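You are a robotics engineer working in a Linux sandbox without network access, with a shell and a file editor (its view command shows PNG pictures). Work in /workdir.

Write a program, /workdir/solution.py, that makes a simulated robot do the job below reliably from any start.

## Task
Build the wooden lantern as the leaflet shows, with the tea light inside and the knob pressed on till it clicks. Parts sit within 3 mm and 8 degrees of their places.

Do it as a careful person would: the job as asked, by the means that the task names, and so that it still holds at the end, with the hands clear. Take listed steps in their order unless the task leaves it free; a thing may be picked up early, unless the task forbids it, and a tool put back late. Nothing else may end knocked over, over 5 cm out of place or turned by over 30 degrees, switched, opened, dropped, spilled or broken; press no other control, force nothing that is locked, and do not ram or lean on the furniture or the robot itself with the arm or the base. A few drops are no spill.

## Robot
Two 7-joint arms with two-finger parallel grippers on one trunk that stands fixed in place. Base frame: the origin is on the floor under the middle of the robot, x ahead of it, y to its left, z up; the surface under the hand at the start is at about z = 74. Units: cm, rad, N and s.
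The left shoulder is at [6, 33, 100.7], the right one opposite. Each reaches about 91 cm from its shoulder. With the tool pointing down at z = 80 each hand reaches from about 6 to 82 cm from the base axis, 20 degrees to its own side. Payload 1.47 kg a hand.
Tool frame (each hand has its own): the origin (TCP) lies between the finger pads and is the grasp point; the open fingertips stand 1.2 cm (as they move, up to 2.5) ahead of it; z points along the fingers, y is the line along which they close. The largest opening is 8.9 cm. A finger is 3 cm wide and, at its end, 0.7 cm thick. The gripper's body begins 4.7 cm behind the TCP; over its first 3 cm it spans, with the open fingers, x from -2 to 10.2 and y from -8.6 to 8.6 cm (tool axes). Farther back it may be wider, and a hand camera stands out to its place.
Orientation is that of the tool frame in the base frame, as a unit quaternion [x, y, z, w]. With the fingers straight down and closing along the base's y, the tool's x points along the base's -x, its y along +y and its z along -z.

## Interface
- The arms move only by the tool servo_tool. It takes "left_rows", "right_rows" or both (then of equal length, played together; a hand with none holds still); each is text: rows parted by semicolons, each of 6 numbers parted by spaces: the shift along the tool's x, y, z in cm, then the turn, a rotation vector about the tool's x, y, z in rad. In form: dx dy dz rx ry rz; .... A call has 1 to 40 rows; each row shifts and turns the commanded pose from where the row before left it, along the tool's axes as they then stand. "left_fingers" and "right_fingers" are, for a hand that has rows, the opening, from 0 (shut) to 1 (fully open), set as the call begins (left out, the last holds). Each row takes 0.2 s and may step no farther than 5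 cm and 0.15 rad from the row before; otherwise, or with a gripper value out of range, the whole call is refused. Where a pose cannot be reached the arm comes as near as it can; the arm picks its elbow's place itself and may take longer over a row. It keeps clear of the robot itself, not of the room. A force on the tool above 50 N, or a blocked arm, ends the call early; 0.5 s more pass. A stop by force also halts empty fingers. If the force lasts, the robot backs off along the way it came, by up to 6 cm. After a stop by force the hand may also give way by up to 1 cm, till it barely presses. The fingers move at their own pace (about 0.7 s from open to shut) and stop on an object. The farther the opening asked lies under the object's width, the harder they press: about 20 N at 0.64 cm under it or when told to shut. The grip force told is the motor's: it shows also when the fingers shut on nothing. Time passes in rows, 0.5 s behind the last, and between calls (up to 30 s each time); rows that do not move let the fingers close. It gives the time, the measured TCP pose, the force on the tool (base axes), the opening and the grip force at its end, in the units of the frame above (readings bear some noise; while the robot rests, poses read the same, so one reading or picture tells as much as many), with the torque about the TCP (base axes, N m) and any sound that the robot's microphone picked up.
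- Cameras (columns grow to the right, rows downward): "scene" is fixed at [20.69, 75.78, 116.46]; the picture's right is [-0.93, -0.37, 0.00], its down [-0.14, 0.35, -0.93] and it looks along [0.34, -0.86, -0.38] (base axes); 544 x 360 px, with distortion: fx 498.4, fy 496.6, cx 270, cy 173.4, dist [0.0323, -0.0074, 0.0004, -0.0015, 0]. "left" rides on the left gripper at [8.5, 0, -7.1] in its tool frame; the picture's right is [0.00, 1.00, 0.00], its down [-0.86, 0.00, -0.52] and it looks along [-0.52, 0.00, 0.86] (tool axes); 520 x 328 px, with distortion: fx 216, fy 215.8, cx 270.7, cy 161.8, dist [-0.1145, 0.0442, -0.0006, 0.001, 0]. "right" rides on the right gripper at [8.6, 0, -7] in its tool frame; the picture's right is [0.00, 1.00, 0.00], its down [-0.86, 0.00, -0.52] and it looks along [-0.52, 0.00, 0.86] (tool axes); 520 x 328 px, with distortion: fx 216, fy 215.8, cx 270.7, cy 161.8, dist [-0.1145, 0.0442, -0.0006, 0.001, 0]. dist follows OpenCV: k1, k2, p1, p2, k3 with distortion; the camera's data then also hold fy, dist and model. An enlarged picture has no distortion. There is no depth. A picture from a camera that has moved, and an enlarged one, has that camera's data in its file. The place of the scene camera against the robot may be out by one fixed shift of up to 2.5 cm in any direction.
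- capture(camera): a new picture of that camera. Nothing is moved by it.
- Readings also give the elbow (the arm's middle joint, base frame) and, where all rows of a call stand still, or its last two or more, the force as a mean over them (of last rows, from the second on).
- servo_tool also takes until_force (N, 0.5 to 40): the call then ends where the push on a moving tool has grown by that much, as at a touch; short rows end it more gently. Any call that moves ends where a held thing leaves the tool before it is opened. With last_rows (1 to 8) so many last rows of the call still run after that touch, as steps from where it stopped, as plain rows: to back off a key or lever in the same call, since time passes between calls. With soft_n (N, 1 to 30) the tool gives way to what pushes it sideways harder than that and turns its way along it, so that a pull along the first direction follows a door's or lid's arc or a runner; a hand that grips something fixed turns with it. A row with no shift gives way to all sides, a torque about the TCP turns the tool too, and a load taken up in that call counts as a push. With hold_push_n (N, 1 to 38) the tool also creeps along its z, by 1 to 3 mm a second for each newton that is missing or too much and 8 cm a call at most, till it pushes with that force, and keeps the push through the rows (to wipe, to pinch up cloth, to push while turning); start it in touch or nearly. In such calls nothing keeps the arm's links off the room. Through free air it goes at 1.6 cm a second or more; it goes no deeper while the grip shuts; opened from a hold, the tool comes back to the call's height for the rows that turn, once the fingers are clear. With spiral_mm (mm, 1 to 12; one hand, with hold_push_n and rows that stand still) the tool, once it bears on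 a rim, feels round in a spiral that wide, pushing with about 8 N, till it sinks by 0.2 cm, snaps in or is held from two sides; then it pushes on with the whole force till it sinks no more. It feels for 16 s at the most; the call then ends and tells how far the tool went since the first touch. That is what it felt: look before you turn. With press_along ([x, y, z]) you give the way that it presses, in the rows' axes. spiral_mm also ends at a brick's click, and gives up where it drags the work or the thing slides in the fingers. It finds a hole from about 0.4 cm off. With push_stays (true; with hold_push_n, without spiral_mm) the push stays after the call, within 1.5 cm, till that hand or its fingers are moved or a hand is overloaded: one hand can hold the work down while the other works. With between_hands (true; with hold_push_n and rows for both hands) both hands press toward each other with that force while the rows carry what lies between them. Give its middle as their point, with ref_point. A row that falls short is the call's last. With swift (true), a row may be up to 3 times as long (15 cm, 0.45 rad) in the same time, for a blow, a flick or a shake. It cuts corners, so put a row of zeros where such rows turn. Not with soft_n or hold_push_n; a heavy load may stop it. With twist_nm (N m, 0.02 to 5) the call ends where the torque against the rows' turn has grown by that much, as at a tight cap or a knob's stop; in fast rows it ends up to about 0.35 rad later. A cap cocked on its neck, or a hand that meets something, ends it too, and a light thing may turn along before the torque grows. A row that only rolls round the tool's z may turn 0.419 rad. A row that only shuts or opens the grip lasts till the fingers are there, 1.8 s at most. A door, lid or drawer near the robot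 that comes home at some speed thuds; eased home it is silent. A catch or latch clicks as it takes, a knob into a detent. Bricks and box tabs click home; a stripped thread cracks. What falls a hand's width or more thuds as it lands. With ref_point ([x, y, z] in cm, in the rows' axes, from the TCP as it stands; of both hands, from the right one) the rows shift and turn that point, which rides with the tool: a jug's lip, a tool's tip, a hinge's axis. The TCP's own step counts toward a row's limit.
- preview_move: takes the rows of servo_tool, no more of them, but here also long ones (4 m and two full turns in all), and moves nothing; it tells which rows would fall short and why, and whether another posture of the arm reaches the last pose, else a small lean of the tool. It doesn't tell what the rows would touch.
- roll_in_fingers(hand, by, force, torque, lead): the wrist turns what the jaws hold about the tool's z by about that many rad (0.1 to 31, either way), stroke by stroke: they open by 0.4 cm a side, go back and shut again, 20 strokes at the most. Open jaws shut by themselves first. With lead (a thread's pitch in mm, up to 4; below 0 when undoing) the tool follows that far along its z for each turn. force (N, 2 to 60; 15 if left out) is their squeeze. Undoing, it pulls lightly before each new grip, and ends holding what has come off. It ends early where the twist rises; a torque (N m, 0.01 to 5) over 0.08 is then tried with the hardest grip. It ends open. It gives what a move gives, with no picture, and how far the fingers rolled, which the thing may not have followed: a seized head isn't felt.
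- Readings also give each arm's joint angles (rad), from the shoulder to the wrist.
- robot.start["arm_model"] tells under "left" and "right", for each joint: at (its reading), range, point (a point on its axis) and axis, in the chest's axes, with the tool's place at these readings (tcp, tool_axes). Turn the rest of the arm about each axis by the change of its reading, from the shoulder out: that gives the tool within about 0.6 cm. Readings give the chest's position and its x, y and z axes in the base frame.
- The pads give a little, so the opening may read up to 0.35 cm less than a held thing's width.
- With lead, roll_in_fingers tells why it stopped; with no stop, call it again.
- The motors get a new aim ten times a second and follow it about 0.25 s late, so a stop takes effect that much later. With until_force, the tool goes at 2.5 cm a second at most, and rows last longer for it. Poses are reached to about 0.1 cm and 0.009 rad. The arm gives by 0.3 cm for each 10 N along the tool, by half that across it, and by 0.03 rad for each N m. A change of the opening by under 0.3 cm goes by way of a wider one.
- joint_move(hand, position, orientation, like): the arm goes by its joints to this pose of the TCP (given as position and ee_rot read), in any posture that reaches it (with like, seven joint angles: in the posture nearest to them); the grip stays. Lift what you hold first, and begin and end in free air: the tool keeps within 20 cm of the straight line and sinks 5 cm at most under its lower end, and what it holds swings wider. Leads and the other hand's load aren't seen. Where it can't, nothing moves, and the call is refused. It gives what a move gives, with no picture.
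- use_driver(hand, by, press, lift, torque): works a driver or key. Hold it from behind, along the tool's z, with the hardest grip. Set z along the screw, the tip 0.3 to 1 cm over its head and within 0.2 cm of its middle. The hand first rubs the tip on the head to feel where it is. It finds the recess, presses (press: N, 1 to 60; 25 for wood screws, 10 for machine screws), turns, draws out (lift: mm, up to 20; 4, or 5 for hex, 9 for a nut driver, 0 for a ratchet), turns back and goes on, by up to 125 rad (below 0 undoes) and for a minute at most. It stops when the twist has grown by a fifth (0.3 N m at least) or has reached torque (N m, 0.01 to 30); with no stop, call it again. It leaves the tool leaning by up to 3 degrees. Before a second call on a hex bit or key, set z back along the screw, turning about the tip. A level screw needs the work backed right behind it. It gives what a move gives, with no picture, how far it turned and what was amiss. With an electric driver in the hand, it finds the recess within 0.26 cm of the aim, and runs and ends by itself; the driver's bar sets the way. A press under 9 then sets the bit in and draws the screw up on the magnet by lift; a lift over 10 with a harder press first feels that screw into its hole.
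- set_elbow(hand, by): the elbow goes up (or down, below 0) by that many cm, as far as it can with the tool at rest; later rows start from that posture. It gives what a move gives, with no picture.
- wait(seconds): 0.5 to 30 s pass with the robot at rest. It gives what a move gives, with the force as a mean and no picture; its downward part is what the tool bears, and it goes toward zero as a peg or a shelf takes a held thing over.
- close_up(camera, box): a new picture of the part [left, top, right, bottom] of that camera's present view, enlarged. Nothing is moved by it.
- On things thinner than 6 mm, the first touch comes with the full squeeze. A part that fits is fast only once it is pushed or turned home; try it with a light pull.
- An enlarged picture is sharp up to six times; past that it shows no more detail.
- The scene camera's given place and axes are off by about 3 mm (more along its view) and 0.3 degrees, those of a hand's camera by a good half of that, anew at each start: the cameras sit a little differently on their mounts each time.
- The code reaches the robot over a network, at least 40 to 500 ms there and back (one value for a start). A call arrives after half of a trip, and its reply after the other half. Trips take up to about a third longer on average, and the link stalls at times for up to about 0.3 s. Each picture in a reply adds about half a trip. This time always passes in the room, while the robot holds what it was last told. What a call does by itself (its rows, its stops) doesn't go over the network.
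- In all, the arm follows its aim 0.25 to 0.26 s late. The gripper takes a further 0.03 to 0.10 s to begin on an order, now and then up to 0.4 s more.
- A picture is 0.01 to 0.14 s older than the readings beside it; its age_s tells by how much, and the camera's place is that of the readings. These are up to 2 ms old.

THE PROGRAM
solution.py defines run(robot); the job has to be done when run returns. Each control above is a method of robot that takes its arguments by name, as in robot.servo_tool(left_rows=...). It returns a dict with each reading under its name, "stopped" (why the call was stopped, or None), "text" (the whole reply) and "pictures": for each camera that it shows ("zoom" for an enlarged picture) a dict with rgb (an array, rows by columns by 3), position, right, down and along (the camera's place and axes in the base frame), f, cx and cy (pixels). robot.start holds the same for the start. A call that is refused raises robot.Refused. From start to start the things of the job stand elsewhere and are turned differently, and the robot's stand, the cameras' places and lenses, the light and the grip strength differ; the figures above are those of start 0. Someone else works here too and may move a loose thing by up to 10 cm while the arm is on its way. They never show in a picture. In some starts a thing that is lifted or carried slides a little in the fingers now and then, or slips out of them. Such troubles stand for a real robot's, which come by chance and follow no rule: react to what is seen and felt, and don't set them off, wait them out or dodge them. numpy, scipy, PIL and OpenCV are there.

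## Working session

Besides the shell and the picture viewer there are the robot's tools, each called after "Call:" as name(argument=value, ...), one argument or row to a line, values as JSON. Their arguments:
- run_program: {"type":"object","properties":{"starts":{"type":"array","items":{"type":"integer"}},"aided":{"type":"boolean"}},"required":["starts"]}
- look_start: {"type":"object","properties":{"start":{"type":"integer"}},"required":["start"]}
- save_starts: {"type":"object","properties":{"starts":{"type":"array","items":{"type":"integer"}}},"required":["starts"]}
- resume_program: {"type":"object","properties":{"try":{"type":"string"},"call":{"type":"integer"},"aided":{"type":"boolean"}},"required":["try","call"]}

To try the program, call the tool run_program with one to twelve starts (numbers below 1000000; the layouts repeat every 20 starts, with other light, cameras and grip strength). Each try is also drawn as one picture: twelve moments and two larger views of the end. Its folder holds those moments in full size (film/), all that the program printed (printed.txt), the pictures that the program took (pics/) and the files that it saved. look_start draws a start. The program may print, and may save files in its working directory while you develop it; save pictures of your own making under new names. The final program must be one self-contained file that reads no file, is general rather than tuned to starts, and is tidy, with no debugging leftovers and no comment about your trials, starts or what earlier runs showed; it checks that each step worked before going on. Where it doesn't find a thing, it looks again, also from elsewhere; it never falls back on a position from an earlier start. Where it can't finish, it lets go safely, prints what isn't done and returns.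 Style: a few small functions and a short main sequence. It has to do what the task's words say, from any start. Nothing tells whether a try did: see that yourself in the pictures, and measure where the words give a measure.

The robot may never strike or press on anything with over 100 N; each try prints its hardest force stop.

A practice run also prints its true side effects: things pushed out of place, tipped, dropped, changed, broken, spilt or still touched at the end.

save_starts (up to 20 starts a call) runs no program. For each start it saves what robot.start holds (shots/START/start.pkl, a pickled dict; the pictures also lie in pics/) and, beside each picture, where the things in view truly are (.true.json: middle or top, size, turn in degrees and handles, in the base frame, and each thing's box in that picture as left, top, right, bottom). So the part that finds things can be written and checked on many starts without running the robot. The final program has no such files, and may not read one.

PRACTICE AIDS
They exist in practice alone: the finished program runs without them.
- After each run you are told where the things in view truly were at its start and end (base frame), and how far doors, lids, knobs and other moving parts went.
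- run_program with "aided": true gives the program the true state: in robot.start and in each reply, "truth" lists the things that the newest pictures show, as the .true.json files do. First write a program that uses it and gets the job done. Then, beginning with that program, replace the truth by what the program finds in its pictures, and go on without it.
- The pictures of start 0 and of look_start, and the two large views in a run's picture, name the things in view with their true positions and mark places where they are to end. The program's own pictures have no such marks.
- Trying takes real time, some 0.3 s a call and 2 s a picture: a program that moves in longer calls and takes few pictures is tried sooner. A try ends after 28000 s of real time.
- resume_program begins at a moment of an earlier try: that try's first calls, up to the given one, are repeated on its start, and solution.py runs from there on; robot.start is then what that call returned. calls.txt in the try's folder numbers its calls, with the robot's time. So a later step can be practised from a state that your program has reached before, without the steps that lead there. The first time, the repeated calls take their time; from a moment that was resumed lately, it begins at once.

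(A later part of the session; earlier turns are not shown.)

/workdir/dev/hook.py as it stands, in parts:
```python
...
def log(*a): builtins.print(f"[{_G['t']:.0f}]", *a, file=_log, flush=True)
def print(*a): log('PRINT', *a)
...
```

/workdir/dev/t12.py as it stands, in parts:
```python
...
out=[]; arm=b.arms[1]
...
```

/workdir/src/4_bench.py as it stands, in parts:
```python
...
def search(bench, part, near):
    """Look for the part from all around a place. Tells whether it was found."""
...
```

Call:
run_program(
  starts=[20,21,22,23,24,35,26,27],
  aided=true,
)

```text
start 20: the program ran to its end; ended at 2798 s after 1388 calls; force stops 2, the hardest at 50 N; side effects: none; picture: runs/017_start20/film.png
truly, at the start (base frame, cm): battery tea light middle [35.0, 17.1, 76.8], turned 10.0 degrees; lantern post middle [42.5, 33.0, 81.3], turned -90.0 degrees; lantern post middle [47.5, 33.0, 81.3], turned -90.0 degrees; lantern post middle [52.5, 33.0, 81.3], turned -90.0 degrees; lantern post middle [57.5, 33.0, 81.3], turned -90.0 degrees; lantern panel middle [44.0, 21.0, 80.1], turned -90.0 degrees; lantern panel middle [48.0, 21.0, 80.1], turned -90.0 degrees; lantern panel middle [52.0, 21.0, 80.1], turned -90.0 degrees; lantern panel middle [56.0, 21.0, 80.1], turned -90.0 degrees; lantern frame middle [53.5, -12.5, 75.5], turned -86.0 degrees; lantern roof middle [35.5, -22.9, 78.0], turned 57.0 degrees; lantern knob middle [62.7, 1.5, 75.3], turned -126.0 degrees; lantern base middle [50.0, 3.5, 75.8], turned -90.0 degrees; lantern project board middle [46.0, 3.5, 75.1], turned -90.0 degrees; blue sock middle [69.9, 49.5, 74.4], its own corners (two of the hem, then the upper outer ends) [[55.8, 53.2, 74.5], [69.1, 42.9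, 74.5], [85.1, 50.2, 74.6], [82.4, 55.2, 74.7]], the middle of its top edge [67.1, 50.0, 74.1], 100% lying open; lantern leaflet middle [79.7, 4.5, 87.3], turned -89.0 degrees
truly, at the end (base frame, cm): battery tea light middle [50.5, 3.7, 78.0], turned 0.0 degrees; lantern post middle [54.6, -0.6, 81.9], turned -92.0 degrees; lantern post middle [54.8, 7.8, 81.9], turned -92.0 degrees; lantern post middle [46.2, -0.3, 81.9], turned 177.0 degrees; lantern post middle [46.5, 8.1, 81.9], turned -93.0 degrees; lantern panel middle [41.8, -4.8, 75.1], turned 55.0 degrees; lantern panel middle [38.8, 20.3, 75.1], turned 178.0 degrees; lantern panel middle [50.4, -0.5, 81.9], turned -2.0 degrees; lantern panel middle [50.6, 8.0, 81.9], turned 178.0 degrees; lantern frame middle [50.5, 3.8, 87.8], turned -92.0 degrees; lantern roof middle [50.5, 3.8, 90.7], turned -3.0 degrees; lantern knob middle [50.5, 3.8, 94.1], turned -116.0 degrees
Trying again: the knob slipped out of the fingers
Trying again: the post slipped out of the fingers
Trying again: the post slipped out of the fingers
Trying again: the post is not where it was
Trying again: the panel slipped out of the fingers
Trying again: the left arm does not get to where it should
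Trying again: the left arm does not get to where it should
Trying again: the fingers did not close on the panel
Trying again: the fingers did not close on the panel
Trying again: the fingers did not close on the panel
Trying again: the fingers did not close on the panel
Trying again: the fingers did not close on the panel
Trying again: the fingers did not close on the panel
Trying again: the panel slipped out of the fingers
Trying again: there is no way to take the panel where it lies
Trying again: the panel slipped out of the fingers
Trying again: there is no way to take the panel where it lies
Trying again: there is no way to take the panel where it lies
Trying again: there is no way to take the panel where it lies
Trying again: there is no way to take the panel where it lies
Trying again: there is no way to take the panel where it lies
Trying again: the fingers did not close on the panel
Trying again: there is no way to take the panel where it lies
Trying again: there is no way to take the panel where it lies
Trying again: there is no way to take the panel where it lies
Trying again: there is no way to take the panel where it lies
Trying again: there is no way to take the panel where it lies
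Trying again: there is no way to take the panel where it lies
Trying again: there is no way to take the panel where it lies
Trying again: there is no way to take the panel where it lies
Trying again: the frame slipped out of the fingers
Trying again: the roof slipped out of the fingers
The lantern is built.

start 21: the program ran to its end; ended at 1538 s after 786 calls; force stops 0; side effects: none; picture: runs/017_start21/film.png
truly, at the start (base frame, cm): battery tea light middle [40.6, 16.4, 76.8], turned 54.0 degrees; lantern post middle [47.5, 28.0, 81.3], turned -90.0 degrees; lantern post middle [52.5, 28.0, 81.3], turned -90.0 degrees; lantern post middle [57.5, 28.0, 81.3], turned -90.0 degrees; lantern post middle [62.5, 28.0, 81.3], turned -90.0 degrees; lantern panel middle [49.0, 16.0, 80.1], turned -90.0 degrees; lantern panel middle [53.0, 16.0, 80.1], turned -90.0 degrees; lantern panel middle [57.0, 16.0, 80.1], turned -90.0 degrees; lantern panel middle [61.0, 16.0, 80.1], turned -90.0 degrees; lantern frame middle [58.5, -17.5, 75.5], turned -86.0 degrees; lantern roof middle [45.8, -38.4, 77.9], turned -63.0 degrees; lantern knob middle [38.1, -23.1, 76.2], turned -88.0 degrees; lantern base middle [55.0, -1.5, 75.8], turned -90.0 degrees; lantern project board middle [51.0, -1.5, 75.1], turned -90.0 degrees
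truly, at the end (base frame, cm): battery tea light middle [54.9, -1.5, 78.0], turned 163.0 degrees; lantern post middle [59.2, -5.7, 81.9], turned -91.0 degrees; lantern post middle [59.2, 2.7, 81.9], turned 180.0 degrees; lantern post middle [50.8, -5.7, 81.9], turned -91.0 degrees; lantern post middle [50.8, 2.7, 81.9], turned 0.0 degrees; lantern panel middle [59.2, -1.5, 81.9], turned 90.0 degrees; lantern panel middle [55.0, -5.7, 81.9], turned -1.0 degrees; lantern panel middle [55.1, 2.7, 81.9], turned 179.0 degrees; lantern panel middle [50.9, -1.4, 81.9], turned -90.0 degrees; lantern frame middle [55.1, -1.5, 87.8], turned -90.0 degrees; lantern roof middle [55.1, -1.5, 90.7], turned -90.0 degrees; lantern knob middle [55.1, -1.5, 94.1], turned -71.0 degrees
Trying again: the post slipped out of the fingers
Trying again: the post slipped out of the fingers
Trying again: the post slipped out of the fingers
Trying again: the panel slipped out of the fingers
Trying again: the panel is not where it was
Trying again: the panel is not where it was
Trying again: the panel slipped out of the fingers
Trying again: the fingers met something on their way to the panel
Trying again: the fingers met something on their way to the panel
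Trying again: the fingers met something on their way to the panel
Trying again: the fingers met something on their way to the panel
Trying again: the fingers met something on their way to the panel
Trying again: the frame slipped out of the fingers
Trying again: there is no way to take the frame where it lies
Trying again: there is no way to take the frame where it lies
Trying again: there is no way to take the frame where it lies
Trying again: the roof slipped out of the fingers
The lantern is built.

start 22: the program ran to its end; ended at 7126 s after 3056 calls; force stops 0; side effects: none; picture: runs/017_start22/film.png
truly, at the start (base frame, cm): battery tea light middle [28.2, -26.5, 76.8], turned 161.0 degrees; lantern post middle [37.5, 18.0, 81.3], turned -90.0 degrees; lantern post middle [42.5, 18.0, 81.3], turned -90.0 degrees; lantern post middle [47.5, 18.0, 81.3], turned -90.0 degrees; lantern post middle [52.5, 18.0, 81.3], turned -90.0 degrees; lantern panel middle [39.0, 6.0, 80.1], turned -90.0 degrees; lantern panel middle [43.0, 6.0, 80.1], turned -90.0 degrees; lantern panel middle [47.0, 6.0, 80.1], turned -90.0 degrees; lantern panel middle [51.0, 6.0, 80.1], turned -90.0 degrees; lantern frame middle [48.5, -27.5, 75.5], turned -86.0 degrees; lantern roof middle [44.2, -54.0, 77.1], turned -63.0 degrees; lantern knob middle [49.5, -38.9, 76.2], turned 100.0 degrees; lantern base middle [45.0, -11.5, 75.8], turned -90.0 degrees; lantern project board middle [41.0, -11.5, 75.1], turned -90.0 degrees; lantern leaflet middle [68.7, -3.9, 87.3], turned -88.0 degrees
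truly, at the end (base frame, cm): battery tea light middle [42.9, -12.4, 78.0], turned 135.0 degrees; lantern post middle [45.3, -17.9, 81.9], turned 158.0 degrees; lantern post middle [48.3, -10.1, 81.9], turned 158.0 degrees; lantern post middle [37.4, -14.8, 81.9], turned -112.0 degrees; lantern post middle [40.5, -7.0, 81.9], turned 160.0 degrees; lantern panel middle [46.8, -14.1, 81.9], turned 68.0 degrees; lantern panel middle [44.9, -4.7, 76.4], turned -143.0 degrees; lantern panel middle [45.3, -6.9, 82.3], turned -176.0 degrees; lantern panel middle [51.0, 5.9, 80.1], turned -90.0 degrees; lantern frame middle [48.5, -27.5, 75.5], turned -86.0 degrees; lantern roof middle [44.2, -54.0, 77.1], turned -63.0 degrees; lantern knob middle [49.5, -38.9, 76.2], turned 100.0 degrees; lantern base middle [42.9, -12.5, 75.8], turned -111.0 degrees
the panel
Trying again: the fingers met something on their way to the panel
Trying again: the fingers met something on their way to the panel
Trying again: the fingers met something on their way to the panel
Trying again: the fingers met something on their way to the panel
Trying again: the fingers met something on their way to the panel
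Trying again: the fingers met something on their way to the panel
Trying again: the fingers met something on their way to the panel
Trying again: the fingers met something on their way to the panel
Trying again: the fingers met something on their way to the panel
Trying again: the fingers met something on their way to the panel
Trying again: the fingers met something on their way to the panel
Trying again: there is no way to take the panel where it lies
Trying again: the lantern is not where it was
Trying again: the base is not to be found
Trying again: the base is not to be found
Trying again: the base is not to be found
Trying again: the base is not to be found
Trying again: the base is not to be found
Trying again: the base is not to be found
Trying again: the base is not to be found
Trying again: the base is not to be found
Trying again: the base is not to be found
Trying again: the lantern is not where it was
Trying again: the base is not to be found
Trying again: the base is not to be found
Trying again: the base is not to be found
Trying again: the base is not to be found
Trying again: the base is not to be found
Trying again: the base is not to be found
Trying again: the base is not to be found
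Trying again: the base is not to be found
Trying again: the base is not to be found
Trying again: the base is not to be found
Trying again: the base is not to be found
Trying again: the base is not to be found
Trying again: the base is not to be found
Trying again: the lantern is not where it was
Trying again: the base is not to be found
Trying again: the base is not to be found
Trying again: the base is not to be found
Trying again: the base is not to be found
Trying again: the base is not to be found
Trying again: the base is not to be found
Trying again: the base is not to be found
Trying again: the base is not to be found
Trying again: the base is not to be found
Trying again: the base is not to be found
Trying again: the base is not to be found
Trying again: the base is not to be found
Trying again: the base is not to be found
Not done: the frame could not be put in. Not in place: panel, panel, panel, roof, frame, knob

start 23: the program ran to its end; ended at 6003 s after 2519 calls; force stops 0; side effects: none; picture: runs/017_start23/film.png
truly, at the start (base frame, cm): battery tea light middle [43.1, 16.7, 76.8], turned 110.0 degrees; lantern post middle [47.5, 28.0, 81.3], turned -90.0 degrees; lantern post middle [52.5, 28.0, 81.3], turned -90.0 degrees; lantern post middle [57.5, 28.0, 81.3], turned -90.0 degrees; lantern post middle [62.5, 28.0, 81.3], turned -90.0 degrees; lantern panel middle [49.0, 16.0, 80.1], turned -90.0 degrees; lantern panel middle [53.0, 16.0, 80.1], turned -90.0 degrees; lantern panel middle [57.0, 16.0, 80.1], turned -90.0 degrees; lantern panel middle [61.0, 16.0, 80.1], turned -90.0 degrees; lantern frame middle [44.2, -16.9, 75.5], turned 26.0 degrees; lantern roof middle [50.0, -34.8, 78.0], turned -43.0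 degrees; lantern knob middle [62.0, -43.8, 75.3], turned 96.0 degrees; lantern base middle [55.0, -1.5, 75.8], turned -90.0 degrees; lantern project board middle [51.0, -1.5, 75.1], turned -90.0 degrees
truly, at the end (base frame, cm): battery tea light middle [54.9, -1.6, 78.0], turned 157.0 degrees; lantern post middle [59.0, -5.7, 81.9], turned -90.0 degrees; lantern post middle [59.1, 2.7, 81.9], turned -91.0 degrees; lantern post middle [50.6, -5.7, 81.9], turned -90.0 degrees; lantern post middle [50.7, 2.7, 81.9], turned 179.0 degrees; lantern panel middle [57.1, 13.0, 76.5], turned 3.0 degrees; lantern panel middle [58.8, -27.3, 75.1], turned -167.0 degrees; lantern panel middle [59.0, 12.0, 81.3], turned -74.0 degrees; lantern panel middle [61.3, 16.1, 80.1], turned -90.0 degrees; lantern frame middle [54.8, -1.5, 87.8], turned 0.0 degrees; lantern roof middle [58.6, -20.3, 77.5], turned -19.0 degrees; lantern knob middle [62.0, -43.8, 75.3], turned 96.0 degrees
e panel is not to be found
Trying again: the panel is not to be found
Trying again: the panel is not to be found
Trying again: the panel is not to be found
Trying again: the panel is not to be found
Trying again: the panel is not to be found
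Trying again: the panel is not to be found
Trying again: the panel is not to be found
Trying again: the panel is not to be found
Trying again: the panel is not to be found
Trying again: the panel is not to be found
Trying again: the panel is not to be found
Trying again: the panel is not to be found
Trying again: the panel is not to be found
Trying again: the panel is not to be found
Trying again: the panel is not to be found
Trying again: the panel is not to be found
Trying again: the panel is not to be found
Trying again: the panel is not to be found
Trying again: the panel is not to be found
Trying again: the panel is not to be found
Trying again: the panel is not to be found
Trying again: the panel is not to be found
Trying again: the panel is not to be found
Trying again: the panel is not to be found
Trying again: the panel is not to be found
Trying again: the panel is not to be found
Trying again: the panel is not to be found
Trying again: the panel is not to be found
Trying again: the panel is not to be found
Trying again: the panel is not to be found
Trying again: the panel is not to be found
Trying again: the panel is not to be found
Trying again: the panel is not to be found
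Trying again: the panel is not to be found
Trying again: the panel is not to be found
Trying again: the panel is not to be found
Trying again: the roof slipped out of the fingers
Trying again: the roof slipped out of the fingers
Trying again: there is no way to take the roof where it lies
Trying again: there is no way to take the roof where it lies
Trying again: there is no way to take the roof where it lies
Trying again: there is no way to take the roof where it lies
Trying again: there is no way to take the roof where it lies
Trying again: there is no way to take the roof where it lies
Trying again: there is no way to take the roof where it lies
Trying again: there is no way to take the roof where it lies
Trying again: there is no way to take the roof where it lies
Trying again: there is no way to take the roof where it lies
Trying again: there is no way to take the roof where it lies
Trying again: there is no way to take the roof where it lies
Not done: the roof could not be put in. Not in place: panel, panel, panel, panel, roof, knob

start 24: the program ran to its end; ended at 1530 s after 794 calls; force stops 0; side effects: none; picture: runs/017_start24/film.png
truly, at the start (base frame, cm): battery tea light middle [36.8, -22.7, 76.8], turned -170.0 degrees; lantern post middle [42.5, 33.0, 81.3], turned -90.0 degrees; lantern post middle [47.5, 33.0, 81.3], turned -90.0 degrees; lantern post middle [52.5, 33.0, 81.3], turned -90.0 degrees; lantern post middle [57.5, 33.0, 81.3], turned -90.0 degrees; lantern panel middle [44.0, 21.0, 80.1], turned -90.0 degrees; lantern panel middle [48.0, 21.0, 80.1], turned -90.0 degrees; lantern panel middle [52.0, 21.0, 80.1], turned -90.0 degrees; lantern panel middle [56.0, 21.0, 80.1], turned -90.0 degrees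; lantern frame middle [53.5, -12.5, 75.5], turned -86.0 degrees; lantern roof middle [44.6, -34.7, 77.7], turned -116.0 degrees; lantern knob middle [38.2, -16.8, 76.2], turned 135.0 degrees; lantern base middle [50.0, 3.5, 75.8], turned -90.0 degrees; lantern project board middle [46.0, 3.5, 75.1], turned -90.0 degrees; lantern leaflet middle [72.7, -2.6, 87.3], turned -89.0 degrees; blue sock middle [69.9, 49.5, 74.4], its own corners (two of the hem, then the upper outer ends) [[55.8, 53.2, 74.5], [69.1, 42.9, 74.5], [85.1, 50.2, 74.6], [82.4, 55.2, 74.7]], the middle of its top edge [67.1, 50.0, 74.1], 100% lying open
truly, at the end (base frame, cm): battery tea light middle [49.8, 3.5, 78.0], turned -124.0 degrees; lantern post middle [54.0, -0.6, 81.9], turned -89.0 degrees; lantern post middle [53.9, 7.8, 81.9], turned -89.0 degrees; lantern post middle [45.6, -0.7, 81.9], turned 90.0 degrees; lantern post middle [45.5, 7.7, 81.9], turned -178.0 degrees; lantern panel middle [54.0, 3.5, 81.9], turned -90.0 degrees; lantern panel middle [49.8, -0.7, 81.9], turned -179.0 degrees; lantern panel middle [49.8, 7.7, 81.9], turned 0.0 degrees; lantern panel middle [45.6, 3.5, 81.9], turned 91.0 degrees; lantern frame middle [49.8, 3.5, 87.8], turned -89.0 degrees; lantern roof middle [49.8, 3.6, 90.7], turned -180.0 degrees; lantern knob middle [49.8, 3.6, 94.1], turned 149.0 degrees
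Trying again: the left arm does not get to where it should
Trying again: the post slipped out of the fingers
Trying again: the post slipped out of the fingers
Trying again: the post is not in the fingers as it was
Trying again: the post is not where it was
Trying again: the panel slipped out of the fingers
Trying again: the roof slipped out of the fingers
Trying again: the roof slipped out of the fingers
The lantern is built.

start 35: the program ran to its end; ended at 1816 s after 924 calls; force stops 0; side effects: none; picture: runs/017_start35/film.png
truly, at the start (base frame, cm): battery tea light middle [52.6, 0.5, 76.8], turned -3.0 degrees; lantern post middle [57.5, 28.0, 81.3], turned -90.0 degrees; lantern post middle [62.5, 28.0, 81.3], turned -90.0 degrees; lantern post middle [67.5, 28.0, 81.3], turned -90.0 degrees; lantern post middle [72.5, 28.0, 81.3], turned -90.0 degrees; lantern panel middle [59.0, 16.0, 80.1], turned -90.0 degrees; lantern panel middle [63.0, 16.0, 80.1], turned -90.0 degrees; lantern panel middle [67.0, 16.0, 80.1], turned -90.0 degrees; lantern panel middle [71.0, 16.0, 80.1], turned -90.0 degrees; lantern frame middle [68.5, -17.5, 75.5], turned -86.0 degrees; lantern roof middle [51.0, -27.0, 78.0], turned 55.0 degrees; lantern knob middle [73.9, -41.4, 75.3], turned -12.0 degrees; lantern project board middle [61.0, -1.5, 75.1], turned -90.0 degrees; lantern base middle [65.0, -1.5, 75.8], turned -90.0 degrees
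truly, at the end (base frame, cm): lantern post middle [69.3, -5.6, 82.0], turned -89.0 degrees; lantern post middle [69.3, 2.8, 82.0], turned -89.0 degrees; lantern post middle [60.7, -5.7, 81.9], turned -90.0 degrees; lantern post middle [60.6, 2.7, 82.0], turned -90.0 degrees; lantern panel middle [69.3, -1.4, 81.9], turned 90.0 degrees; lantern panel middle [64.9, -5.7, 81.9], turned -179.0 degrees; lantern panel middle [64.9, 2.7, 81.9], turned 1.0 degrees; lantern panel middle [65.2, -1.2, 80.7], turned -87.0 degrees; lantern frame middle [64.8, -1.5, 88.4], turned -180.0 degrees; lantern roof middle [51.0, -27.0, 78.0], turned 55.0 degrees; lantern knob middle [73.9, -41.4, 75.3], turned -12.0 degrees
Trying again: the tea light slipped out of the fingers
Trying again: the post slipped out of the fingers
Trying again: the panel slipped out of the fingers
Trying again: the panel is not to be found
Trying again: there is no way to take the panel where it lies
Trying again: there is no way to take the panel where it lies
Trying again: there is no way to take the panel where it lies
Trying again: there is no way to take the panel where it lies
Trying again: there is no way to take the panel where it lies
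Trying again: there is no way to take the panel where it lies
Trying again: there is no way to take the panel where it lies
Trying again: there is no way to take the panel where it lies
Trying again: there is no way to take the panel where it lies
Trying again: there is no way to take the panel where it lies
Trying again: there is no way to take the panel where it lies
Trying again: there is no way to take the panel where it lies
Trying again: the frame slipped out of the fingers
Trying again: the frame does not go into its seat
Trying again: the frame does not go into its seat
Not done: the frame could not be put in. Not in place: panel, roof, frame, knob

start 26: the program ran to its end; ended at 2453 s after 1328 calls; force stops 0; side effects: none; picture: runs/017_start26/film.png
truly, at the start (base frame, cm): battery tea light middle [55.4, 2.3, 76.8], turned -167.0 degrees; lantern post middle [57.5, 23.0, 81.3], turned -90.0 degrees; lantern post middle [62.5, 23.0, 81.3], turned -90.0 degrees; lantern post middle [67.5, 23.0, 81.3], turned -90.0 degrees; lantern post middle [72.5, 23.0, 81.3], turned -90.0 degrees; lantern panel middle [59.0, 11.0, 80.1], turned -90.0 degrees; lantern panel middle [63.0, 11.0, 80.1], turned -90.0 degrees; lantern panel middle [67.0, 11.0, 80.1], turned -90.0 degrees; lantern panel middle [71.0, 11.0, 80.1], turned -90.0 degrees; lantern frame middle [66.7, -20.8, 75.5], turned -75.0 degrees; lantern roof middle [60.3, -42.2, 78.0], turned -147.0 degrees; lantern knob middle [51.1, -27.5, 76.2], turned 18.0 degrees; lantern project board middle [61.0, -6.5, 75.1], turned -90.0 degrees; lantern base middle [65.0, -6.5, 75.8], turned -90.0 degrees
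truly, at the end (base frame, cm): battery tea light middle [65.1, -5.2, 78.0], turned -46.0 degrees; lantern post middle [69.2, -9.6, 82.0], turned -93.0 degrees; lantern post middle [69.5, -0.7, 82.0], turned -2.0 degrees; lantern post middle [60.7, -9.3, 82.0], turned -92.0 degrees; lantern post middle [61.1, -0.4, 82.0], turned -92.0 degrees; lantern panel middle [69.3, -5.3, 81.9], turned -92.0 degrees; lantern panel middle [65.1, -9.4, 81.9], turned 178.0 degrees; lantern panel middle [52.4, 17.2, 75.1], turned -108.0 degrees; lantern panel middle [78.0, -0.1, 74.9], turned -145.0 degrees; lantern frame middle [65.1, -4.2, 88.3], turned 178.0 degrees; lantern roof middle [65.1, -3.9, 91.2], turned -92.0 degrees; lantern knob middle [53.7, -28.6, 76.2], turned -18.0 degrees
g again: there is no way to take the panel where it lies
Trying again: there is no way to take the panel where it lies
Trying again: there is no way to take the panel where it lies
Trying again: there is no way to take the panel where it lies
Trying again: there is no way to take the panel where it lies
Trying again: there is no way to take the panel where it lies
Trying again: there is no way to take the panel where it lies
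Trying again: there is no way to take the panel where it lies
Trying again: there is no way to take the panel where it lies
Trying again: there is no way to take the panel where it lies
Trying again: there is no way to take the panel where it lies
Trying again: there is no way to take the panel where it lies
Trying again: there is no way to take the panel where it lies
Trying again: there is no way to take the panel where it lies
Trying again: there is no way to take the panel where it lies
Trying again: there is no way to take the panel where it lies
Trying again: there is no way to take the panel where it lies
Trying again: there is no way to take the panel where it lies
Trying again: the frame slipped out of the fingers
Trying again: the roof slipped out of the fingers
Trying again: the roof is not to be found
Trying again: the roof is not to be found
Trying again: the roof does not go into its seat
Trying again: the roof does not go into its seat
Trying again: the roof does not go into its seat
Trying again: the roof does not go into its seat
Trying again: the lantern is not where it was
Trying again: the lantern is not where it was
Trying again: the knob slipped out of the fingers
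Trying again: there is no way to take the knob where it lies
Trying again: there is no way to take the knob where it lies
Trying again: there is no way to take the knob where it lies
Trying again: there is no way to take the knob where it lies
Trying again: there is no way to take the knob where it lies
Trying again: there is no way to take the knob where it lies
Trying again: there is no way to take the knob where it lies
Trying again: there is no way to take the knob where it lies
Trying again: there is no way to take the knob where it lies
Trying again: there is no way to take the knob where it lies
Trying again: there is no way to take the knob where it lies
Trying again: there is no way to take the knob where it lies
Trying again: there is no way to take the knob where it lies
Not done: the knob could not be put in. Not in place: panel, panel, knob

start 27: the program ran to its end; ended at 1677 s after 806 calls; force stops 0; side effects: none; picture: runs/017_start27/film.png
truly, at the start (base frame, cm): battery tea light middle [43.9, -23.5, 76.8], turned -131.0 degrees; lantern post middle [42.5, 18.0, 81.3], turned -90.0 degrees; lantern post middle [47.5, 18.0, 81.3], turned -90.0 degrees; lantern post middle [52.5, 18.0, 81.3], turned -90.0 degrees; lantern post middle [57.5, 18.0, 81.3], turned -90.0 degrees; lantern panel middle [44.0, 6.0, 80.1], turned -90.0 degrees; lantern panel middle [48.0, 6.0, 80.1], turned -90.0 degrees; lantern panel middle [52.0, 6.0, 80.1], turned -90.0 degrees; lantern panel middle [56.0, 6.0, 80.1], turned -90.0 degrees; lantern frame middle [56.2, -31.6, 75.5], turned 85.0 degrees; lantern roof middle [45.6, -52.3, 77.1], turned 146.0 degrees; lantern knob middle [64.8, -45.1, 75.3], turned -151.0 degrees;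 lantern base middle [50.0, -11.5, 75.8], turned -90.0 degrees; lantern project board middle [46.0, -11.5, 75.1], turned -90.0 degrees; lantern leaflet middle [76.5, -2.4, 87.3], turned -83.0 degrees
truly, at the end (base frame, cm): battery tea light middle [50.2, -11.4, 78.0], turned -69.0 degrees; lantern post middle [54.3, -15.6, 81.9], turned -91.0 degrees; lantern post middle [54.4, -7.2, 81.9], turned -91.0 degrees; lantern post middle [45.9, -15.5, 81.9], turned 179.0 degrees; lantern post middle [46.0, -7.1, 81.9], turned 179.0 degrees; lantern panel middle [54.4, -11.5, 81.9], turned -91.0 degrees; lantern panel middle [50.1, -15.6, 81.9], turned -1.0 degrees; lantern panel middle [64.7, -3.3, 75.8], turned -178.0 degrees; lantern panel middle [50.3, -7.1, 81.9], turned 0.0 degrees; lantern frame middle [50.2, -11.4, 87.8], turned 89.0 degrees; lantern roof middle [50.3, -11.3, 90.7], turned 179.0 degrees; lantern knob middle [50.3, -11.3, 94.1], turned -128.0 degrees
Trying again: the tea light slipped out of the fingers
Trying again: the panel slipped out of the fingers
Trying again: the right arm does not get to where it should
Trying again: the right arm does not get to where it should
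Trying again: the right arm does not get to where it should
Trying again: the right arm does not get to where it should
Trying again: the right arm does not get to where it should
Trying again: the right arm does not get to where it should
Trying again: the panel slipped out of the fingers
Trying again: there is no way to take the panel where it lies
Trying again: the panel slipped out of the fingers
Trying again: there is no way to take the panel where it lies
Trying again: there is no way to take the panel where it lies
Trying again: there is no way to take the panel where it lies
Trying again: there is no way to take the panel where it lies
Trying again: there is no way to take the panel where it lies
Trying again: there is no way to take the panel where it lies
Trying again: there is no way to take the panel where it lies
Trying again: there is no way to take the panel where it lies
Trying again: there is no way to take the panel where it lies
Trying again: there is no way to take the panel where it lies
Trying again: there is no way to take the panel where it lies
Trying again: there is no way to take the panel where it lies
Trying again: there is no way to take the panel where it lies
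Trying again: there is no way to take the panel where it lies
The lantern is built.
```

```bash
cd /workdir
sed -i "s/^def print(\*a): log('PRINT', \*a);.*/def print(*a): log('PRINT', *a)/" dev/hook.py
cat > dev/drops.py <<'E'
# outcome of every drop: truth after it, plans and troubles until the next part
import sys,re,itertools
for d in sys.argv[1:]:
    print('==',d.split('/')[-1]); out=[]; on=False; prev=None
    for l in open(d+'/log.txt'):
        l=re.sub(r' +',' ',l.rstrip()).replace('[ ','[').replace(' ]',']'); t=l.split(']')[0][1:]
        if 'DROP' in l or 'left the tool' in l: out.append('\n '+t+' '+(l.split('] ',1)[1] if 'DROP' in l else 'SLIP')); on=3
        elif not on: continue
        elif ' identify ' in l and 'near' in l:
            m=re.search(r's=([\d.]+) at (\[.*?\]) z (\[.*?\])(?: err (\[.*?\]) tyaw \S+ ttilt (\d+))?',l)
            e=max(abs(float(x)) for x in m[4][1:-1].split()) if m[4] else -1
            out.append(f"id s{m[1]} {[round(float(x)) for x in m[2][1:-1].split()]} e{e:.1f} t{m[5]}".replace(', ',','))
        elif ' plan ' in l:
            m=re.search(r'plan (\w+).* (.) w(\S+) cost (\d+) (\w+)',l)
            if int(m[4])<13 and m[5]=='seat': on-=1
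            if on: out.append(f"{m[1][:3]}:{m[2]}{m[3]}/{m[4]}{m[5][0]}")
        elif 'PRINT' in l and 'slipped' not in l: out.append(' '.join(l.split(': ',1)[-1].replace('the ','').split()[:5])[:28].upper())
        elif 'FAILED' in l: out.append('**FAILED**')
    s=[]
    for k,g in itertools.groupby(out): n=len(list(g)); s.append(k+(f' x{n}' if n>1 else ''))
    for line in ' | '.join(s).split('\n')[1:]: print(line[:420])
E
python3 dev/drops.py runs/017_start*
```

```text
== 017_start20
 124 DROP knob [60.35 -6.83 79.83] | id s1.00 [61,-5,76] e0.2 t0 | kno:r2.48/46r | tea:l3.8/0s | pos:l1.8/0s | 
 340 DROP post [50.69 20.32 94.11] | id s0.36 [49,23,83] e0.8 t0 | id s0.70 [50,23,83] e0.1 t0 | pos:l1.8/5s | pos:l1.8/1s | 
 503 DROP post [48.22 12.65 92.33] | id s0.80 [51,8,78] e0.1 t90 | pos:l1.8/215r | pos:l1.8/74r | pos:l1.8/76r | POST IS NOT WHERE IT | id s0.75 [43,-11,76] e0.1 t90 | pos:l1.8/72r | pos:l1.8/75r | pos:l1.8/76r | pos:l1.8/74r | pos:l1.8/77r | pos:l1.8/79r x2 | pos:l1.8/18s | pos:l1.8/0s | pan:l0.4/7s | 
 1142 DROP panel [43.87 21.03 93.05] | id s0.81 [46,21,81] e0.2 t25 | pan:l7.3/122r | LEFT ARM DOES NOT GET | pan:l7.3/120r | LEFT ARM DOES NOT GET | pan:l7.3/122r | pan:l7.3/107r | pan:l7.3/109s | FINGERS DID NOT CLOSE ON | id s0.85 [40,-8,75] e0.1 t90 | pan:l7.3/97r | pan:l7.3/93r | 
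 1593 SLIP | FINGERS DID NOT CLOSE ON | id s0.97 [41,-7,75] e0.1 t90 | pan:l7.3/106r | pan:l7.3/94r | FINGERS DID NOT CLOSE ON | id s0.97 [40,-7,75] e0.1 t90 | pan:l7.3/116r | 
 1769 SLIP | FINGERS DID NOT CLOSE ON | id s0.98 [42,-5,75] e0.2 t90 | pan:l7.3/124r | pan:l7.3/93r | 
 1896 SLIP | FINGERS DID NOT CLOSE ON | id s0.95 [41,-7,75] e0.1 t90 | pan:l7.3/116r | FINGERS DID NOT CLOSE ON | **FAILED** | pan:l0.4/15s | 
 1989 DROP panel [49.27 7.5 95.85] | id s0.92 [49,14,79] e0.1 t75 | pan:l7.3/178r | THERE IS NO WAY TO | pan:l0.4/22s | pan:l0.4/3s | 
 2181 DROP panel [50.54 9.01 95.91] | id s0.97 [53,16,76] e0.1 t78 | pan:l7.3/94r | pan:l7.3/84s | THERE IS NO WAY TO x5 | pan:l7.3/109r | FINGERS DID NOT CLOSE ON | THERE IS NO WAY TO x8 | **FAILED** | fra:r3.0/1s | 
 2564 DROP frame [53.78 -9.82 91.47] | id s0.75 [54,-13,75] e0.1 t0 | fra:r3.0/2s | roo:r3.0/1s | 
 2668 DROP roof [39.73 -15.57 85.25] | id s0.94 [40,-16,78] e0.1 t0 | roo:r3.0/2s | kno:r2.48/0s | [2791] PRINT THE LANTERN IS
== 017_start21
 248 SLIP | id s0.76 [54,35,76] e0.1 t99 | pos:l1.8/68r | 
 312 SLIP | id s0.74 [52,33,76] e0.1 t104 | pos:l1.8/62s | pos:l1.8/1s | 
 453 SLIP | id s0.87 [56,20,77] e0.1 t90 | pos:l1.8/223r | pos:r1.8/28s | id s0.81 [63,29,81] e0.1 t10 | pos:l1.8/2s | pan:l0.4/8s | 
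 710 DROP panel [59.2 -1.58 96.08] | id s0.94 [57,1,82] e0.1 t2 | pan:l0.4/29s | pan:l0.4/4s | pan:l0.4/17s | PANEL IS NOT WHERE IT | pan:l0.4/21s | PANEL IS NOT WHERE IT | pan:l0.4/19s | 
 933 DROP panel [56.03 7.35 95.13] | id s0.84 [57,6,79] e0.2 t31 | pan:l7.3/44s | FINGERS MET SOMETHING ON THE | pan:r7.3/42s | FINGERS MET SOMETHING ON THE | pan:l7.3/44s | FINGERS MET SOMETHING ON THE | pan:l7.3/42s | FINGERS MET SOMETHING ON THE | pan:l7.3/46s | FINGERS MET SOMETHING ON THE | pan:l7.3/43s | pan:l0.4/3s | fra:r3.0/1s | 
 1227 DROP frame [55.59 -4.22 91.42] | id s0.92 [53,-16,76] e0.2 t180 | THERE IS NO WAY TO x3 | id s0.82 [53,-16,75] e0.1 t180 | fra:r3.0/2s | roo:r3.0/3s | 
 1406 DROP roof [54.35 -4.16 93.94] | id s0.84 [54,-7,92] e0.0 t0 | roo:r3.0/2s | kno:r2.48/0s | [1532] PRINT THE LANTERN IS
== 017_start22
 176 DROP tea light [43.54 -12.75 81.1] | id s0.95 [41,-15,79] e0.0 t0 | tea:r3.8/2s | pos:l1.8/1s | 
 585 DROP panel [38.89 6.12 90.76] | id s0.77 [39,6,80] e0.2 t3 | pan:l0.4/8s | pan:r0.4/7s | 
 717 DROP panel [43.78 -2.21 96.09] | id s0.82 [45,-4,79] e0.1 t46 | pan:r7.3/44s | FINGERS MET SOMETHING ON THE | pan:r7.3/47s | FINGERS MET SOMETHING ON THE | pan:r7.3/52s | FINGERS MET SOMETHING ON THE | pan:r7.3/54s | FINGERS MET SOMETHING ON THE | pan:r7.3/63s | FINGERS MET SOMETHING ON THE | pan:r7.3/61s | FINGERS MET SOMETHING ON THE | pan:r7.3/92s | FINGERS MET SOMETHING ON THE | pan:r7.3/126s | FINGERS MET S
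== 017_start23
 538 DROP post [60.46 24.04 94.15] | id s0.79 [75,21,75] e0.2 t90 | pos:l1.8/86r | pos:l1.8/61s | pan:l0.4/7s | 
 725 DROP panel [57.39 1.54 95.94] | id s0.70 [54,13,80] e0.3 t90 | THERE IS NO WAY TO | pan:l0.4/6s | FINGERS DID NOT CLOSE ON | pan:l0.4/5s | FINGERS DID NOT CLOSE ON | 
 1143 DROP panel [53.06 14.5 92.3] | id s0.93 [47,16,77] e0.2 t105 | pan:r7.3/95r | THERE IS NO WAY TO | **FAILED** | pan:l0.4/11s | 
 1284 DROP panel [56.52 9.21 95.28] | id s0.71 [57,13,77] e0.3 t90 | id s0.31 [59,11,80] e1.7 t30 | PANEL IS NOT TO BE | id s0.45 [59,12,81] e0.1 t30 | id s0.32 [59,12,79] e2.1 t30 | PANEL IS NOT TO BE | id s0.48 [59,12,81] e0.2 t30 | id s0.22 [59,13,79] e2.1 t30 | PANEL IS NOT TO BE | id s0.46 [59,12,81] e0.2 t30 | id s0.24 [59,12,80] e1.0 t30 | PANEL IS NOT TO BE | id s0.46 [59,12,81] e0.2 t30 x2 | PANEL IS NOT TO 
 5679 DROP roof [53.23 -12.67 94.03] | id s0.24 [52,-16,78] e1.6 t0 | id s0.40 [53,-15,79] e1.4 t0 | roo:r3.0/3s | 
 5804 SLIP | id s0.82 [59,-20,77] e0.1 t138 | THERE IS NO WAY TO x12 | **FAILED** | ROOF COULD NOT BE PUT
== 017_start24
 189 DROP post [48.93 14.91 94.05] | LEFT ARM DOES NOT GET | id s0.56 [42,33,81] e0.1 t0 | pos:l1.8/1s | pos:l1.8/0s | 
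 396 DROP post [46.62 5.1 86.45] | id s0.67 [47,1,78] e0.2 t90 | pos:l1.8/33s | pos:l1.8/0s | 
 526 DROP post [55.6 28.97 94.23] | id s0.62 [53,24,77] e0.2 t90 | pos:l1.8/59s | POST IS NOT IN FINGERS | pos:l1.8/49s | POST IS NOT WHERE IT | id s0.58 [53,24,77] e0.3 t90 | id s0.60 [53,24,77] e0.2 t90 | pos:l1.8/42s | pan:l0.4/4s | id s0.68 [48,24,81] e0.3 t35 | pan:l0.4/7s | 
 901 DROP panel [47.1 14.67 94.64] | id s0.98 [37,10,75] e0.2 t90 | pan:r7.3/92r | pan:r7.3/85r | pan:r7.3/82r | pan:r7.3/118s | id s0.73 [52,21,80] e0.2 t4 | pan:l0.4/4s | pan:l0.4/5s | 
 1332 DROP roof [47.86 -12.63 92.44] | id s0.96 [48,-14,78] e0.1 t0 | roo:r3.0/2s | 
 1392 SLIP | id s0.95 [47,-14,78] e0.1 t0 | roo:r3.0/1s | kno:r2.48/0s | [1523] PRINT THE LANTERN IS
== 017_start26
 244 DROP post [68.28 0.59 86.33] | id s0.75 [68,2,81] e0.2 t0 | pos:l1.8/5s | pos:l1.8/3s | 
 548 DROP panel [63.59 5.25 93.9] | id s0.81 [63,8,81] e0.2 t2 | pan:r0.4/14s | pan:l0.4/13s | 
 680 DROP panel [65.71 1.89 95.69] | id s0.91 [64,9,76] e0.1 t90 | pan:l7.3/213r | THERE IS NO WAY TO | pan:l0.4/23s | 
 790 DROP panel [68.18 4.04 92.71] | id s1.00 [78,0,75] e0.1 t94 | THERE IS NO WAY TO x10 | **FAILED** | THERE IS NO WAY TO x14 | **FAILED** | fra:r3.0/0s | 
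 1113 DROP frame [64.98 -7.8 91.27] | id s0.86 [65,-11,89] e0.1 t0 | fra:r3.0/2s | roo:r3.0/2s | 
 1223 DROP roof [63.43 -16.78 93.76] | id s0.11 [61,-18,79] e1.6 t8 | id s0.14 [59,-19,78] e3.6 t8 | id s0.24 [89,-15,81] e26.2 t8 | id s0.07 [75,39,76] e56.2 t8 | id s0.09 [77,39,76] e56.5 t8 | ROOF IS NOT TO BE | id s0.19 [60,-18,77] e3.4 t8 | id s0.15 [61,-18,78] e2.2 t8 | id s0.09 [90,-18,80] e27.5 t8 | id s0.10 [76,39,78] e56.6 t8 | id s0.11 [77,38,78] e54.7 t8 | ROOF IS NOT TO BE | id s0.89 [63,-17,78] e0.1 t8 
 2215 DROP knob [54.65 -21.48 85.39] | id s0.85 [54,-29,76] e0.1 t180 | THERE IS NO WAY TO x13 | **FAILED** | KNOB COULD NOT BE PUT
== 017_start27
 133 DROP tea light [50.08 -11.47 81.18] | id s0.85 [49,-14,79] e0.1 t0 | tea:r3.8/2s | pos:l1.8/2s | 
 563 DROP panel [48.86 -4. 96.1] | id s0.96 [50,-1,78] e0.1 t51 | pan:r0.4/68s | RIGHT ARM DOES NOT GET | pan:r0.4/73s | RIGHT ARM DOES NOT GET | pan:r0.4/73s | RIGHT ARM DOES NOT GET | pan:r0.4/66s | RIGHT ARM DOES NOT GET | pan:r0.4/76s | RIGHT ARM DOES NOT GET | pan:r0.4/71s | RIGHT ARM DOES NOT GET | pan:r0.4/80s | id s0.80 [52,7,81] e0.2 t13 | pan:l0.4/15s | 
 951 DROP panel [50.63 -4.91 95.98] | id s0.99 [65,-3,76] e0.1 t93 | THERE IS NO WAY TO | pan:l0.4/5s | 
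 1025 DROP panel [52.63 -1.8 92.95] | id s0.97 [56,1,76] e0.1 t82 | pan:l7.3/84r | pan:l7.3/75r | pan:l7.3/76r x2 | pan:l7.3/85s | pan:r0.4/7s | THERE IS NO WAY TO x14 | **FAILED** | fra:r3.0/0s
== 017_start35
 131 DROP tea light [58.74 -0.5 81.14] | id s0.78 [57,0,77] e0.1 t0 | tea:r3.8/1s | pos:l1.8/4s | 
 251 DROP post [67.13 -0.04 87.76] | id s0.81 [66,3,83] e0.1 t0 | pos:l1.8/6s | pos:l1.8/2s | 
 792 DROP panel [60.52 -1.45 95.94] | id s0.63 [66,-1,80] e0.7 t42 | id s0.26 [66,-2,82] e1.1 t42 | PANEL IS NOT TO BE | id s0.63 [65,-1,80] e0.3 t42 | THERE IS NO WAY TO x12 | **FAILED** | fra:r3.0/1s | 
 1174 DROP frame [68.17 -16.24 90.81] | id s0.75 [68,-18,75] e0.1 t0 | fra:r3.0/1s | FRAME DOES NOT GO INTO | fra:r3.0/5s | FRAME DOES NOT GO INTO
```

```bash
cd /workdir; awk -F'[][]' '$2>=1170 && $2<=1800' runs/017_start20/log.txt | grep -E "plan|take|PRINT|stop|examine" | sed -E 's/ +/ /g; s/\[ /[/g; s/ \]/]/g; s/fit#([0-9]+) call [0-9]+/#\1/; s/d=\[[^]]*\] \[[^]]*\]//; s/Trying again: //' | cut -c1-150 | head -50
```

```text
[1181] #75 examine panel l s=0.85  at [46.21 21.01 80.98] tilt 27 err [0.11 0.01 0.28] tyaw -90.0 ttilt 25
[1181] plan panel l w7.3 cost 122 rest pick [44 21 79] yaw 181 lean -56 [22 -37 24 -73 14] put [40 -7 77] yaw 37 lean 7 [45 -52 8 37 -82] call 622
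[1195] #76 take panel l s=0.85  at [46.13 20.96 80.97] tilt 27 err [0.03 -0.04 0.27] tyaw -90.0 ttilt 25
[1241] stop 638 set_down/transfer/transfer [43.67, 20.98, 78.83] [0.1, 0.0, -0.5] stopped in row 10 (left hand): the force on the tool changed by as m
[1244] PRINT the left arm does not get to where it should
[1254] #77 examine panel l s=0.79  at [46.18 21.06 81.] tilt 27 err [-0.02 -0.04 0.2] tyaw -89.0 ttilt 25
[1254] plan panel l w7.3 cost 120 rest pick [44 21 79] yaw 182 lean -56 [22 -37 23 -73 16] put [40 -7 77] yaw 37 lean 7 [45 -52 8 37 -82] call 644
[1267] #78 take panel l s=0.81  at [46.15 21.07 80.97] tilt 27 err [-0.05 -0.03 0.17] tyaw -89.0 ttilt 25
[1324] stop 667 set_down/transfer/transfer [43.87, 21.18, 79.18] [0.6, 0.1, 0.8] stopped in row 10 (left hand): the force on the tool changed by as mu
[1327] PRINT the left arm does not get to where it should
[1346] #79 examine panel l s=0.81  at [46.2 21.02 81.02] tilt 27 err [0. -0.08 0.22] tyaw -90.0 ttilt 25
[1346] plan panel l w7.3 cost 122 rest pick [44 21 79] yaw 180 lean -48 [21 -36 23 -58 10] put [40 -7 77] yaw 37 lean 15 [45 -55 16 40 -72] call 676
[1359] #80 take panel l s=0.89  at [46.18 21.02 81.01] tilt 27 err [-0.02 -0.08 0.21] tyaw -90.0 ttilt 25
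[1407] #81 examine panel r s=0.96  at [37.5 -8.53 75.12] tilt 91 err [0.1 -0.03 0.02] tyaw 126.0 ttilt 90
[1407] plan panel l w7.3 cost 107 rest pick [36 -10 77] yaw 216 lean -0 [45 -55 0 36 91] put [36 -7 77] yaw 127 lean 0 [42 -53 0 35 0] call 698
[1426] #82 take panel l s=1.00  at [37.35 -8.48 75.03] tilt 90 err [-0.05 0.02 -0.07] tyaw 126.0 ttilt 90
[1458] #83 examine panel r s=0.91  at [37.55 -8.87 75.29] tilt 90 err [0.05 0.03 0.19] tyaw 37.0 ttilt 90
[1458] plan panel l w7.3 cost 109 seat pick [35 -5 78] yaw 125 lean -45 [28 -57 5 -46 -5] put [52 4 91] yaw 0 lean 45 [36 -47 56 -31 -168] call 723
[1471] #84 take panel l s=0.63  at [37.39 -8.92 75.25] tilt 90 err [-0.11 -0.02 0.15] tyaw 37.0 ttilt 90
[1481] PRINT the fingers did not close on the panel
[1496] #85 examine panel r s=0.23  at [37.47 -9.51 75.09] tilt 89 err [-2.83 -1.61 -0.01] tyaw 28.0 ttilt 90
[1526] #87 examine panel r s=1.00  at [40.33 -7.98 75.05] tilt 90 err [0.03 -0.08 -0.05] tyaw 28.0 ttilt 90
[1526] plan panel l w7.3 cost 97 rest pick [42 -11 77] yaw 118 lean 0 [49 -51 0 42 -11] put [40 -12 77] yaw 127 lean 0 [48 -53 0 41 0] call 757
[1540] #88 take panel l s=0.77  at [40.09 -7.75 75.03] tilt 90 err [-0.21 0.15 -0.07] tyaw 28.0 ttilt 90
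[1571] #89 examine panel r s=0.91  at [37.57 -8.89 75.23] tilt 90 err [0.07 0.01 0.13] tyaw 37.0 ttilt 90
[1571] plan panel l w7.3 cost 93 rest pick [35 -6 77] yaw 127 lean -0 [41 -54 4 34 6] put [35 -5 77] yaw 127 lean 0 [41 -53 0 34 0] call 782
[1585] #90 take panel l s=0.60  at [37.42 -8.91 75.18] tilt 90 err [-0.08 -0.01 0.08] tyaw 37.0 ttilt 90
[1593] stop 794 grip/take/transfer [34.88, -6.19, 77.69] [-3.0, 0.0, 6.7] stopped in row 1 (left hand): the held thing left the tool; the commanded po
[1596] PRINT the fingers did not close on the panel
[1610] #91 examine panel r s=0.21  at [37.58 -9.4 75.05] tilt 90 err [-2.82 -2. -0.05] tyaw 35.0 ttilt 90
[1638] #93 examine panel r s=1.00  at [40.46 -7.41 75.06] tilt 90 err [0.06 -0.01 -0.04] tyaw 35.0 ttilt 90
[1638] plan panel l w7.3 cost 106 rest pick [42 -10 77] yaw 125 lean 8 [52 -50 1 53 -5] put [39 -11 78] yaw 127 lean 8 [51 -53 0 53 0] call 817
[1652] #94 take panel l s=0.96  at [40.33 -7.39 75.02] tilt 90 err [-0.07 0.01 -0.08] tyaw 35.0 ttilt 90
[1683] #95 examine panel r s=0.93  at [37.57 -8.75 75.24] tilt 90 err [0.07 -0.05 0.14] tyaw 37.0 ttilt 90
[1683] plan panel l w7.3 cost 94 rest pick [35 -6 77] yaw 127 lean 0 [41 -54 4 34 6] put [35 -5 77] yaw 127 lean 0 [41 -53 0 34 0] call 840
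[1698] #96 take panel l s=0.60  at [37.42 -8.77 75.19] tilt 90 err [-0.08 -0.07 0.09] tyaw 37.0 ttilt 90
[1703] stop 848 grip/take/transfer [34.84, -6.16, 77.73] [0.7, 0.2, 1.3] stopped in row 1 (left hand): the force on the tool passed its limit at 50 N 
[1706] PRINT the fingers did not close on the panel
[1720] #97 examine panel r s=0.21  at [37.52 -9.22 75.06] tilt 90 err [-2.78 -2.12 -0.04] tyaw 36.0 ttilt 90
[1748] #99 examine panel r s=1.00  at [40.34 -7.15 75.1] tilt 90 err [0.04 -0.05 0.] tyaw 36.0 ttilt 90
[1748] plan panel l w7.3 cost 116 rest pick [42 -10 77] yaw 126 lean -8 [46 -50 2 29 -1] put [40 -12 78] yaw 127 lean -7 [45 -53 0 29 0] call 872
[1764] #100 take panel l s=0.86  at [40.1 -7.04 75.04] tilt 90 err [-0.2 0.06 -0.06] tyaw 36.0 ttilt 90
[1769] stop 880 grip/take/transfer [42.19, -10.45, 77.89] [-2.3, 0.0, 6.0] stopped in row 1 (left hand): the held thing left the tool; the commanded p
[1773] PRINT the fingers did not close on the panel
[1787] #101 examine panel r s=0.21  at [39.77 -7.68 75.07] tilt 90 err [-2.23 -2.48 -0.03] tyaw 47.0 ttilt 90
```

```bash
cd /workdir; awk '$2>=1400 && $2<=1600' runs/017_start20/trace.txt | grep -E "take|lift|set_down" | sed -E 's/ +/ /g; s/ q .*//; s#/transfer##g' | cut -c1-120 | head -60
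```

```text
701 1418.7 servo l travel/take [35.59, -9.86, 86.91] F [-0.1, 0.2, -0.6] w 8.88 0.2
702 1420.9 servo l rise/travel/take [35.59, -9.84, 106.07] F [0.1, -0.4, -0.4] w 8.88 0.0
703 1423.0 joint l swing/travel/take [35.71, -9.81, 106.0] F [-0.6, -0.3, 0.4] w 8.88 0.1
704 1425.2 servo l travel/take [35.76, -9.94, 87.0] F [0.8, 0.6, 0.1] w 8.88 0.1
705 1426.5 servo l travel/take [35.65, -9.99, 79.61] F [0.2, -0.4, 0.5] w 8.88 0.0
707 1428.7 servo l take [35.53, -9.93, 76.64] F [-0.9, 0.2, -0.1] w 8.88 0.1
708 1429.5 servo l settle/take [35.54, -9.93, 76.68] F [0.3, -0.4, 0.5] w 8.88 0.1
709 1430.5 servo l settle/take [35.56, -9.88, 76.68] F [0.4, -0.2, 0.5] w 8.88 0.0
710 1432.3 servo l grip/take [35.54, -9.89, 76.72] F [0.1, 0.7, 2.9] w 7.27 21.1
711 1434.4 servo l lift [35.63, -9.83, 78.71] F [0.2, -0.2, -0.3] w 7.27 21.3
712 1438.5 servo l travel/set_down [36.08, -6.96, 85.67] F [-0.4, 0.7, -0.7] w 7.27 21.1
713 1439.7 servo l travel/set_down [36.09, -6.93, 79.4] F [0.9, 0.2, -0.3] w 7.27 21.4
714 1442.4 servo l set_down [36.06, -7.01, 77.42] F [0.6, 0.3, -0.3] w 7.27 20.9
726 1470.5 servo l travel/take [34.66, -5.55, 82.06] F [-0.1, -0.1, -0.8] w 8.9 0.1
727 1471.4 servo l travel/take [34.67, -5.61, 80.19] F [-1.0, -0.7, -0.1] w 8.9 0.0
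729 1473.5 servo l take [34.65, -5.43, 77.54] F [0.6, 0.2, 0.6] w 8.9 0.0
730 1474.4 servo l settle/take [34.64, -5.44, 77.55] F [-0.1, 1.3, -1.2] w 8.9 0.0
731 1475.2 servo l settle/take [34.64, -5.44, 77.56] F [0.2, 0.0, 0.2] w 8.9 0.1
732 1476.1 servo l settle/take [34.59, -5.6, 77.55] F [-0.2, 0.0, -0.1] w 8.9 0.1
733 1477.9 servo l grip/take [34.54, -5.81, 78.02] F [-2.6, 0.5, 8.2] w 0.0 15.1
760 1538.7 servo l travel/take [42.36, -11.25, 91.68] F [-0.4, 0.4, 0.0] w 8.87 0.1
761 1540.4 servo l travel/take [42.33, -11.12, 79.49] F [-1.5, -0.8, -0.2] w 8.87 0.1
763 1542.5 servo l take [41.94, -10.84, 76.5] F [0.1, 0.5, 0.0] w 8.87 0.2
764 1543.4 servo l settle/take [41.93, -10.86, 76.55] F [0.6, 0.3, -0.1] w 8.87 0.1
765 1544.3 servo l settle/take [41.88, -10.91, 76.55] F [-0.4, 0.3, 0.5] w 8.87 0.0
766 1545.2 servo l settle/take [41.97, -11.01, 76.67] F [0.2, 0.7, -0.4] w 8.87 0.1
767 1546.0 servo l settle/take [41.91, -10.9, 76.66] F [-0.2, 0.3, 0.0] w 8.87 0.0
768 1546.9 servo l settle/take [41.8, -10.95, 76.68] F [0.2, 0.0, 0.1] w 8.87 0.1
769 1548.7 servo l grip/take [41.8, -10.98, 76.71] F [-0.4, 1.4, 2.5] w 7.35 20.7
770 1550.7 servo l lift [41.87, -10.94, 78.67] F [-0.9, -0.2, 0.3] w 7.35 21.4
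771 1552.0 servo l travel/set_down [39.61, -11.57, 79.84] F [-0.2, 0.3, -0.1] w 7.35 21.0
772 1552.9 servo l travel/set_down [39.6, -11.57, 79.31] F [0.2, 0.8, -0.2] w 7.35 20.9
773 1555.5 servo l set_down [39.58, -11.56, 77.36] F [-0.3, 0.0, 0.2] w 7.35 20.8
785 1583.5 servo l travel/take [34.77, -5.94, 87.17] F [0.3, -0.6, 0.3] w 8.88 0.0
786 1584.8 servo l travel/take [34.77, -6.02, 80.01] F [0.7, 0.4, -0.3] w 8.88 0.0
788 1587.1 servo l take [34.84, -5.9, 77.13] F [-0.5, -1.4, -0.6] w 8.88 0.0
789 1588.0 servo l settle/take [34.81, -5.88, 77.12] F [-0.3, 0.7, 0.4] w 8.88 0.1
790 1588.8 servo l settle/take [34.77, -5.77, 77.01] F [0.9, -0.5, 0.1] w 8.88 0.0
791 1589.7 servo l settle/take [34.95, -5.78, 77.0] F [0.2, -0.7, -0.3] w 8.88 0.0
792 1590.5 servo l settle/take [34.94, -5.78, 77.0] F [-0.1, 0.0, 1.0] w 8.88 0.1
793 1591.4 servo l settle/take [34.85, -5.82, 76.92] F [0.9, -0.4, -0.1] w 8.88 0.1
794 1592.8 servo l grip/take [34.88, -6.19, 77.69] F [-3.0, 0.0, 6.7] w 0.0 14.7
```

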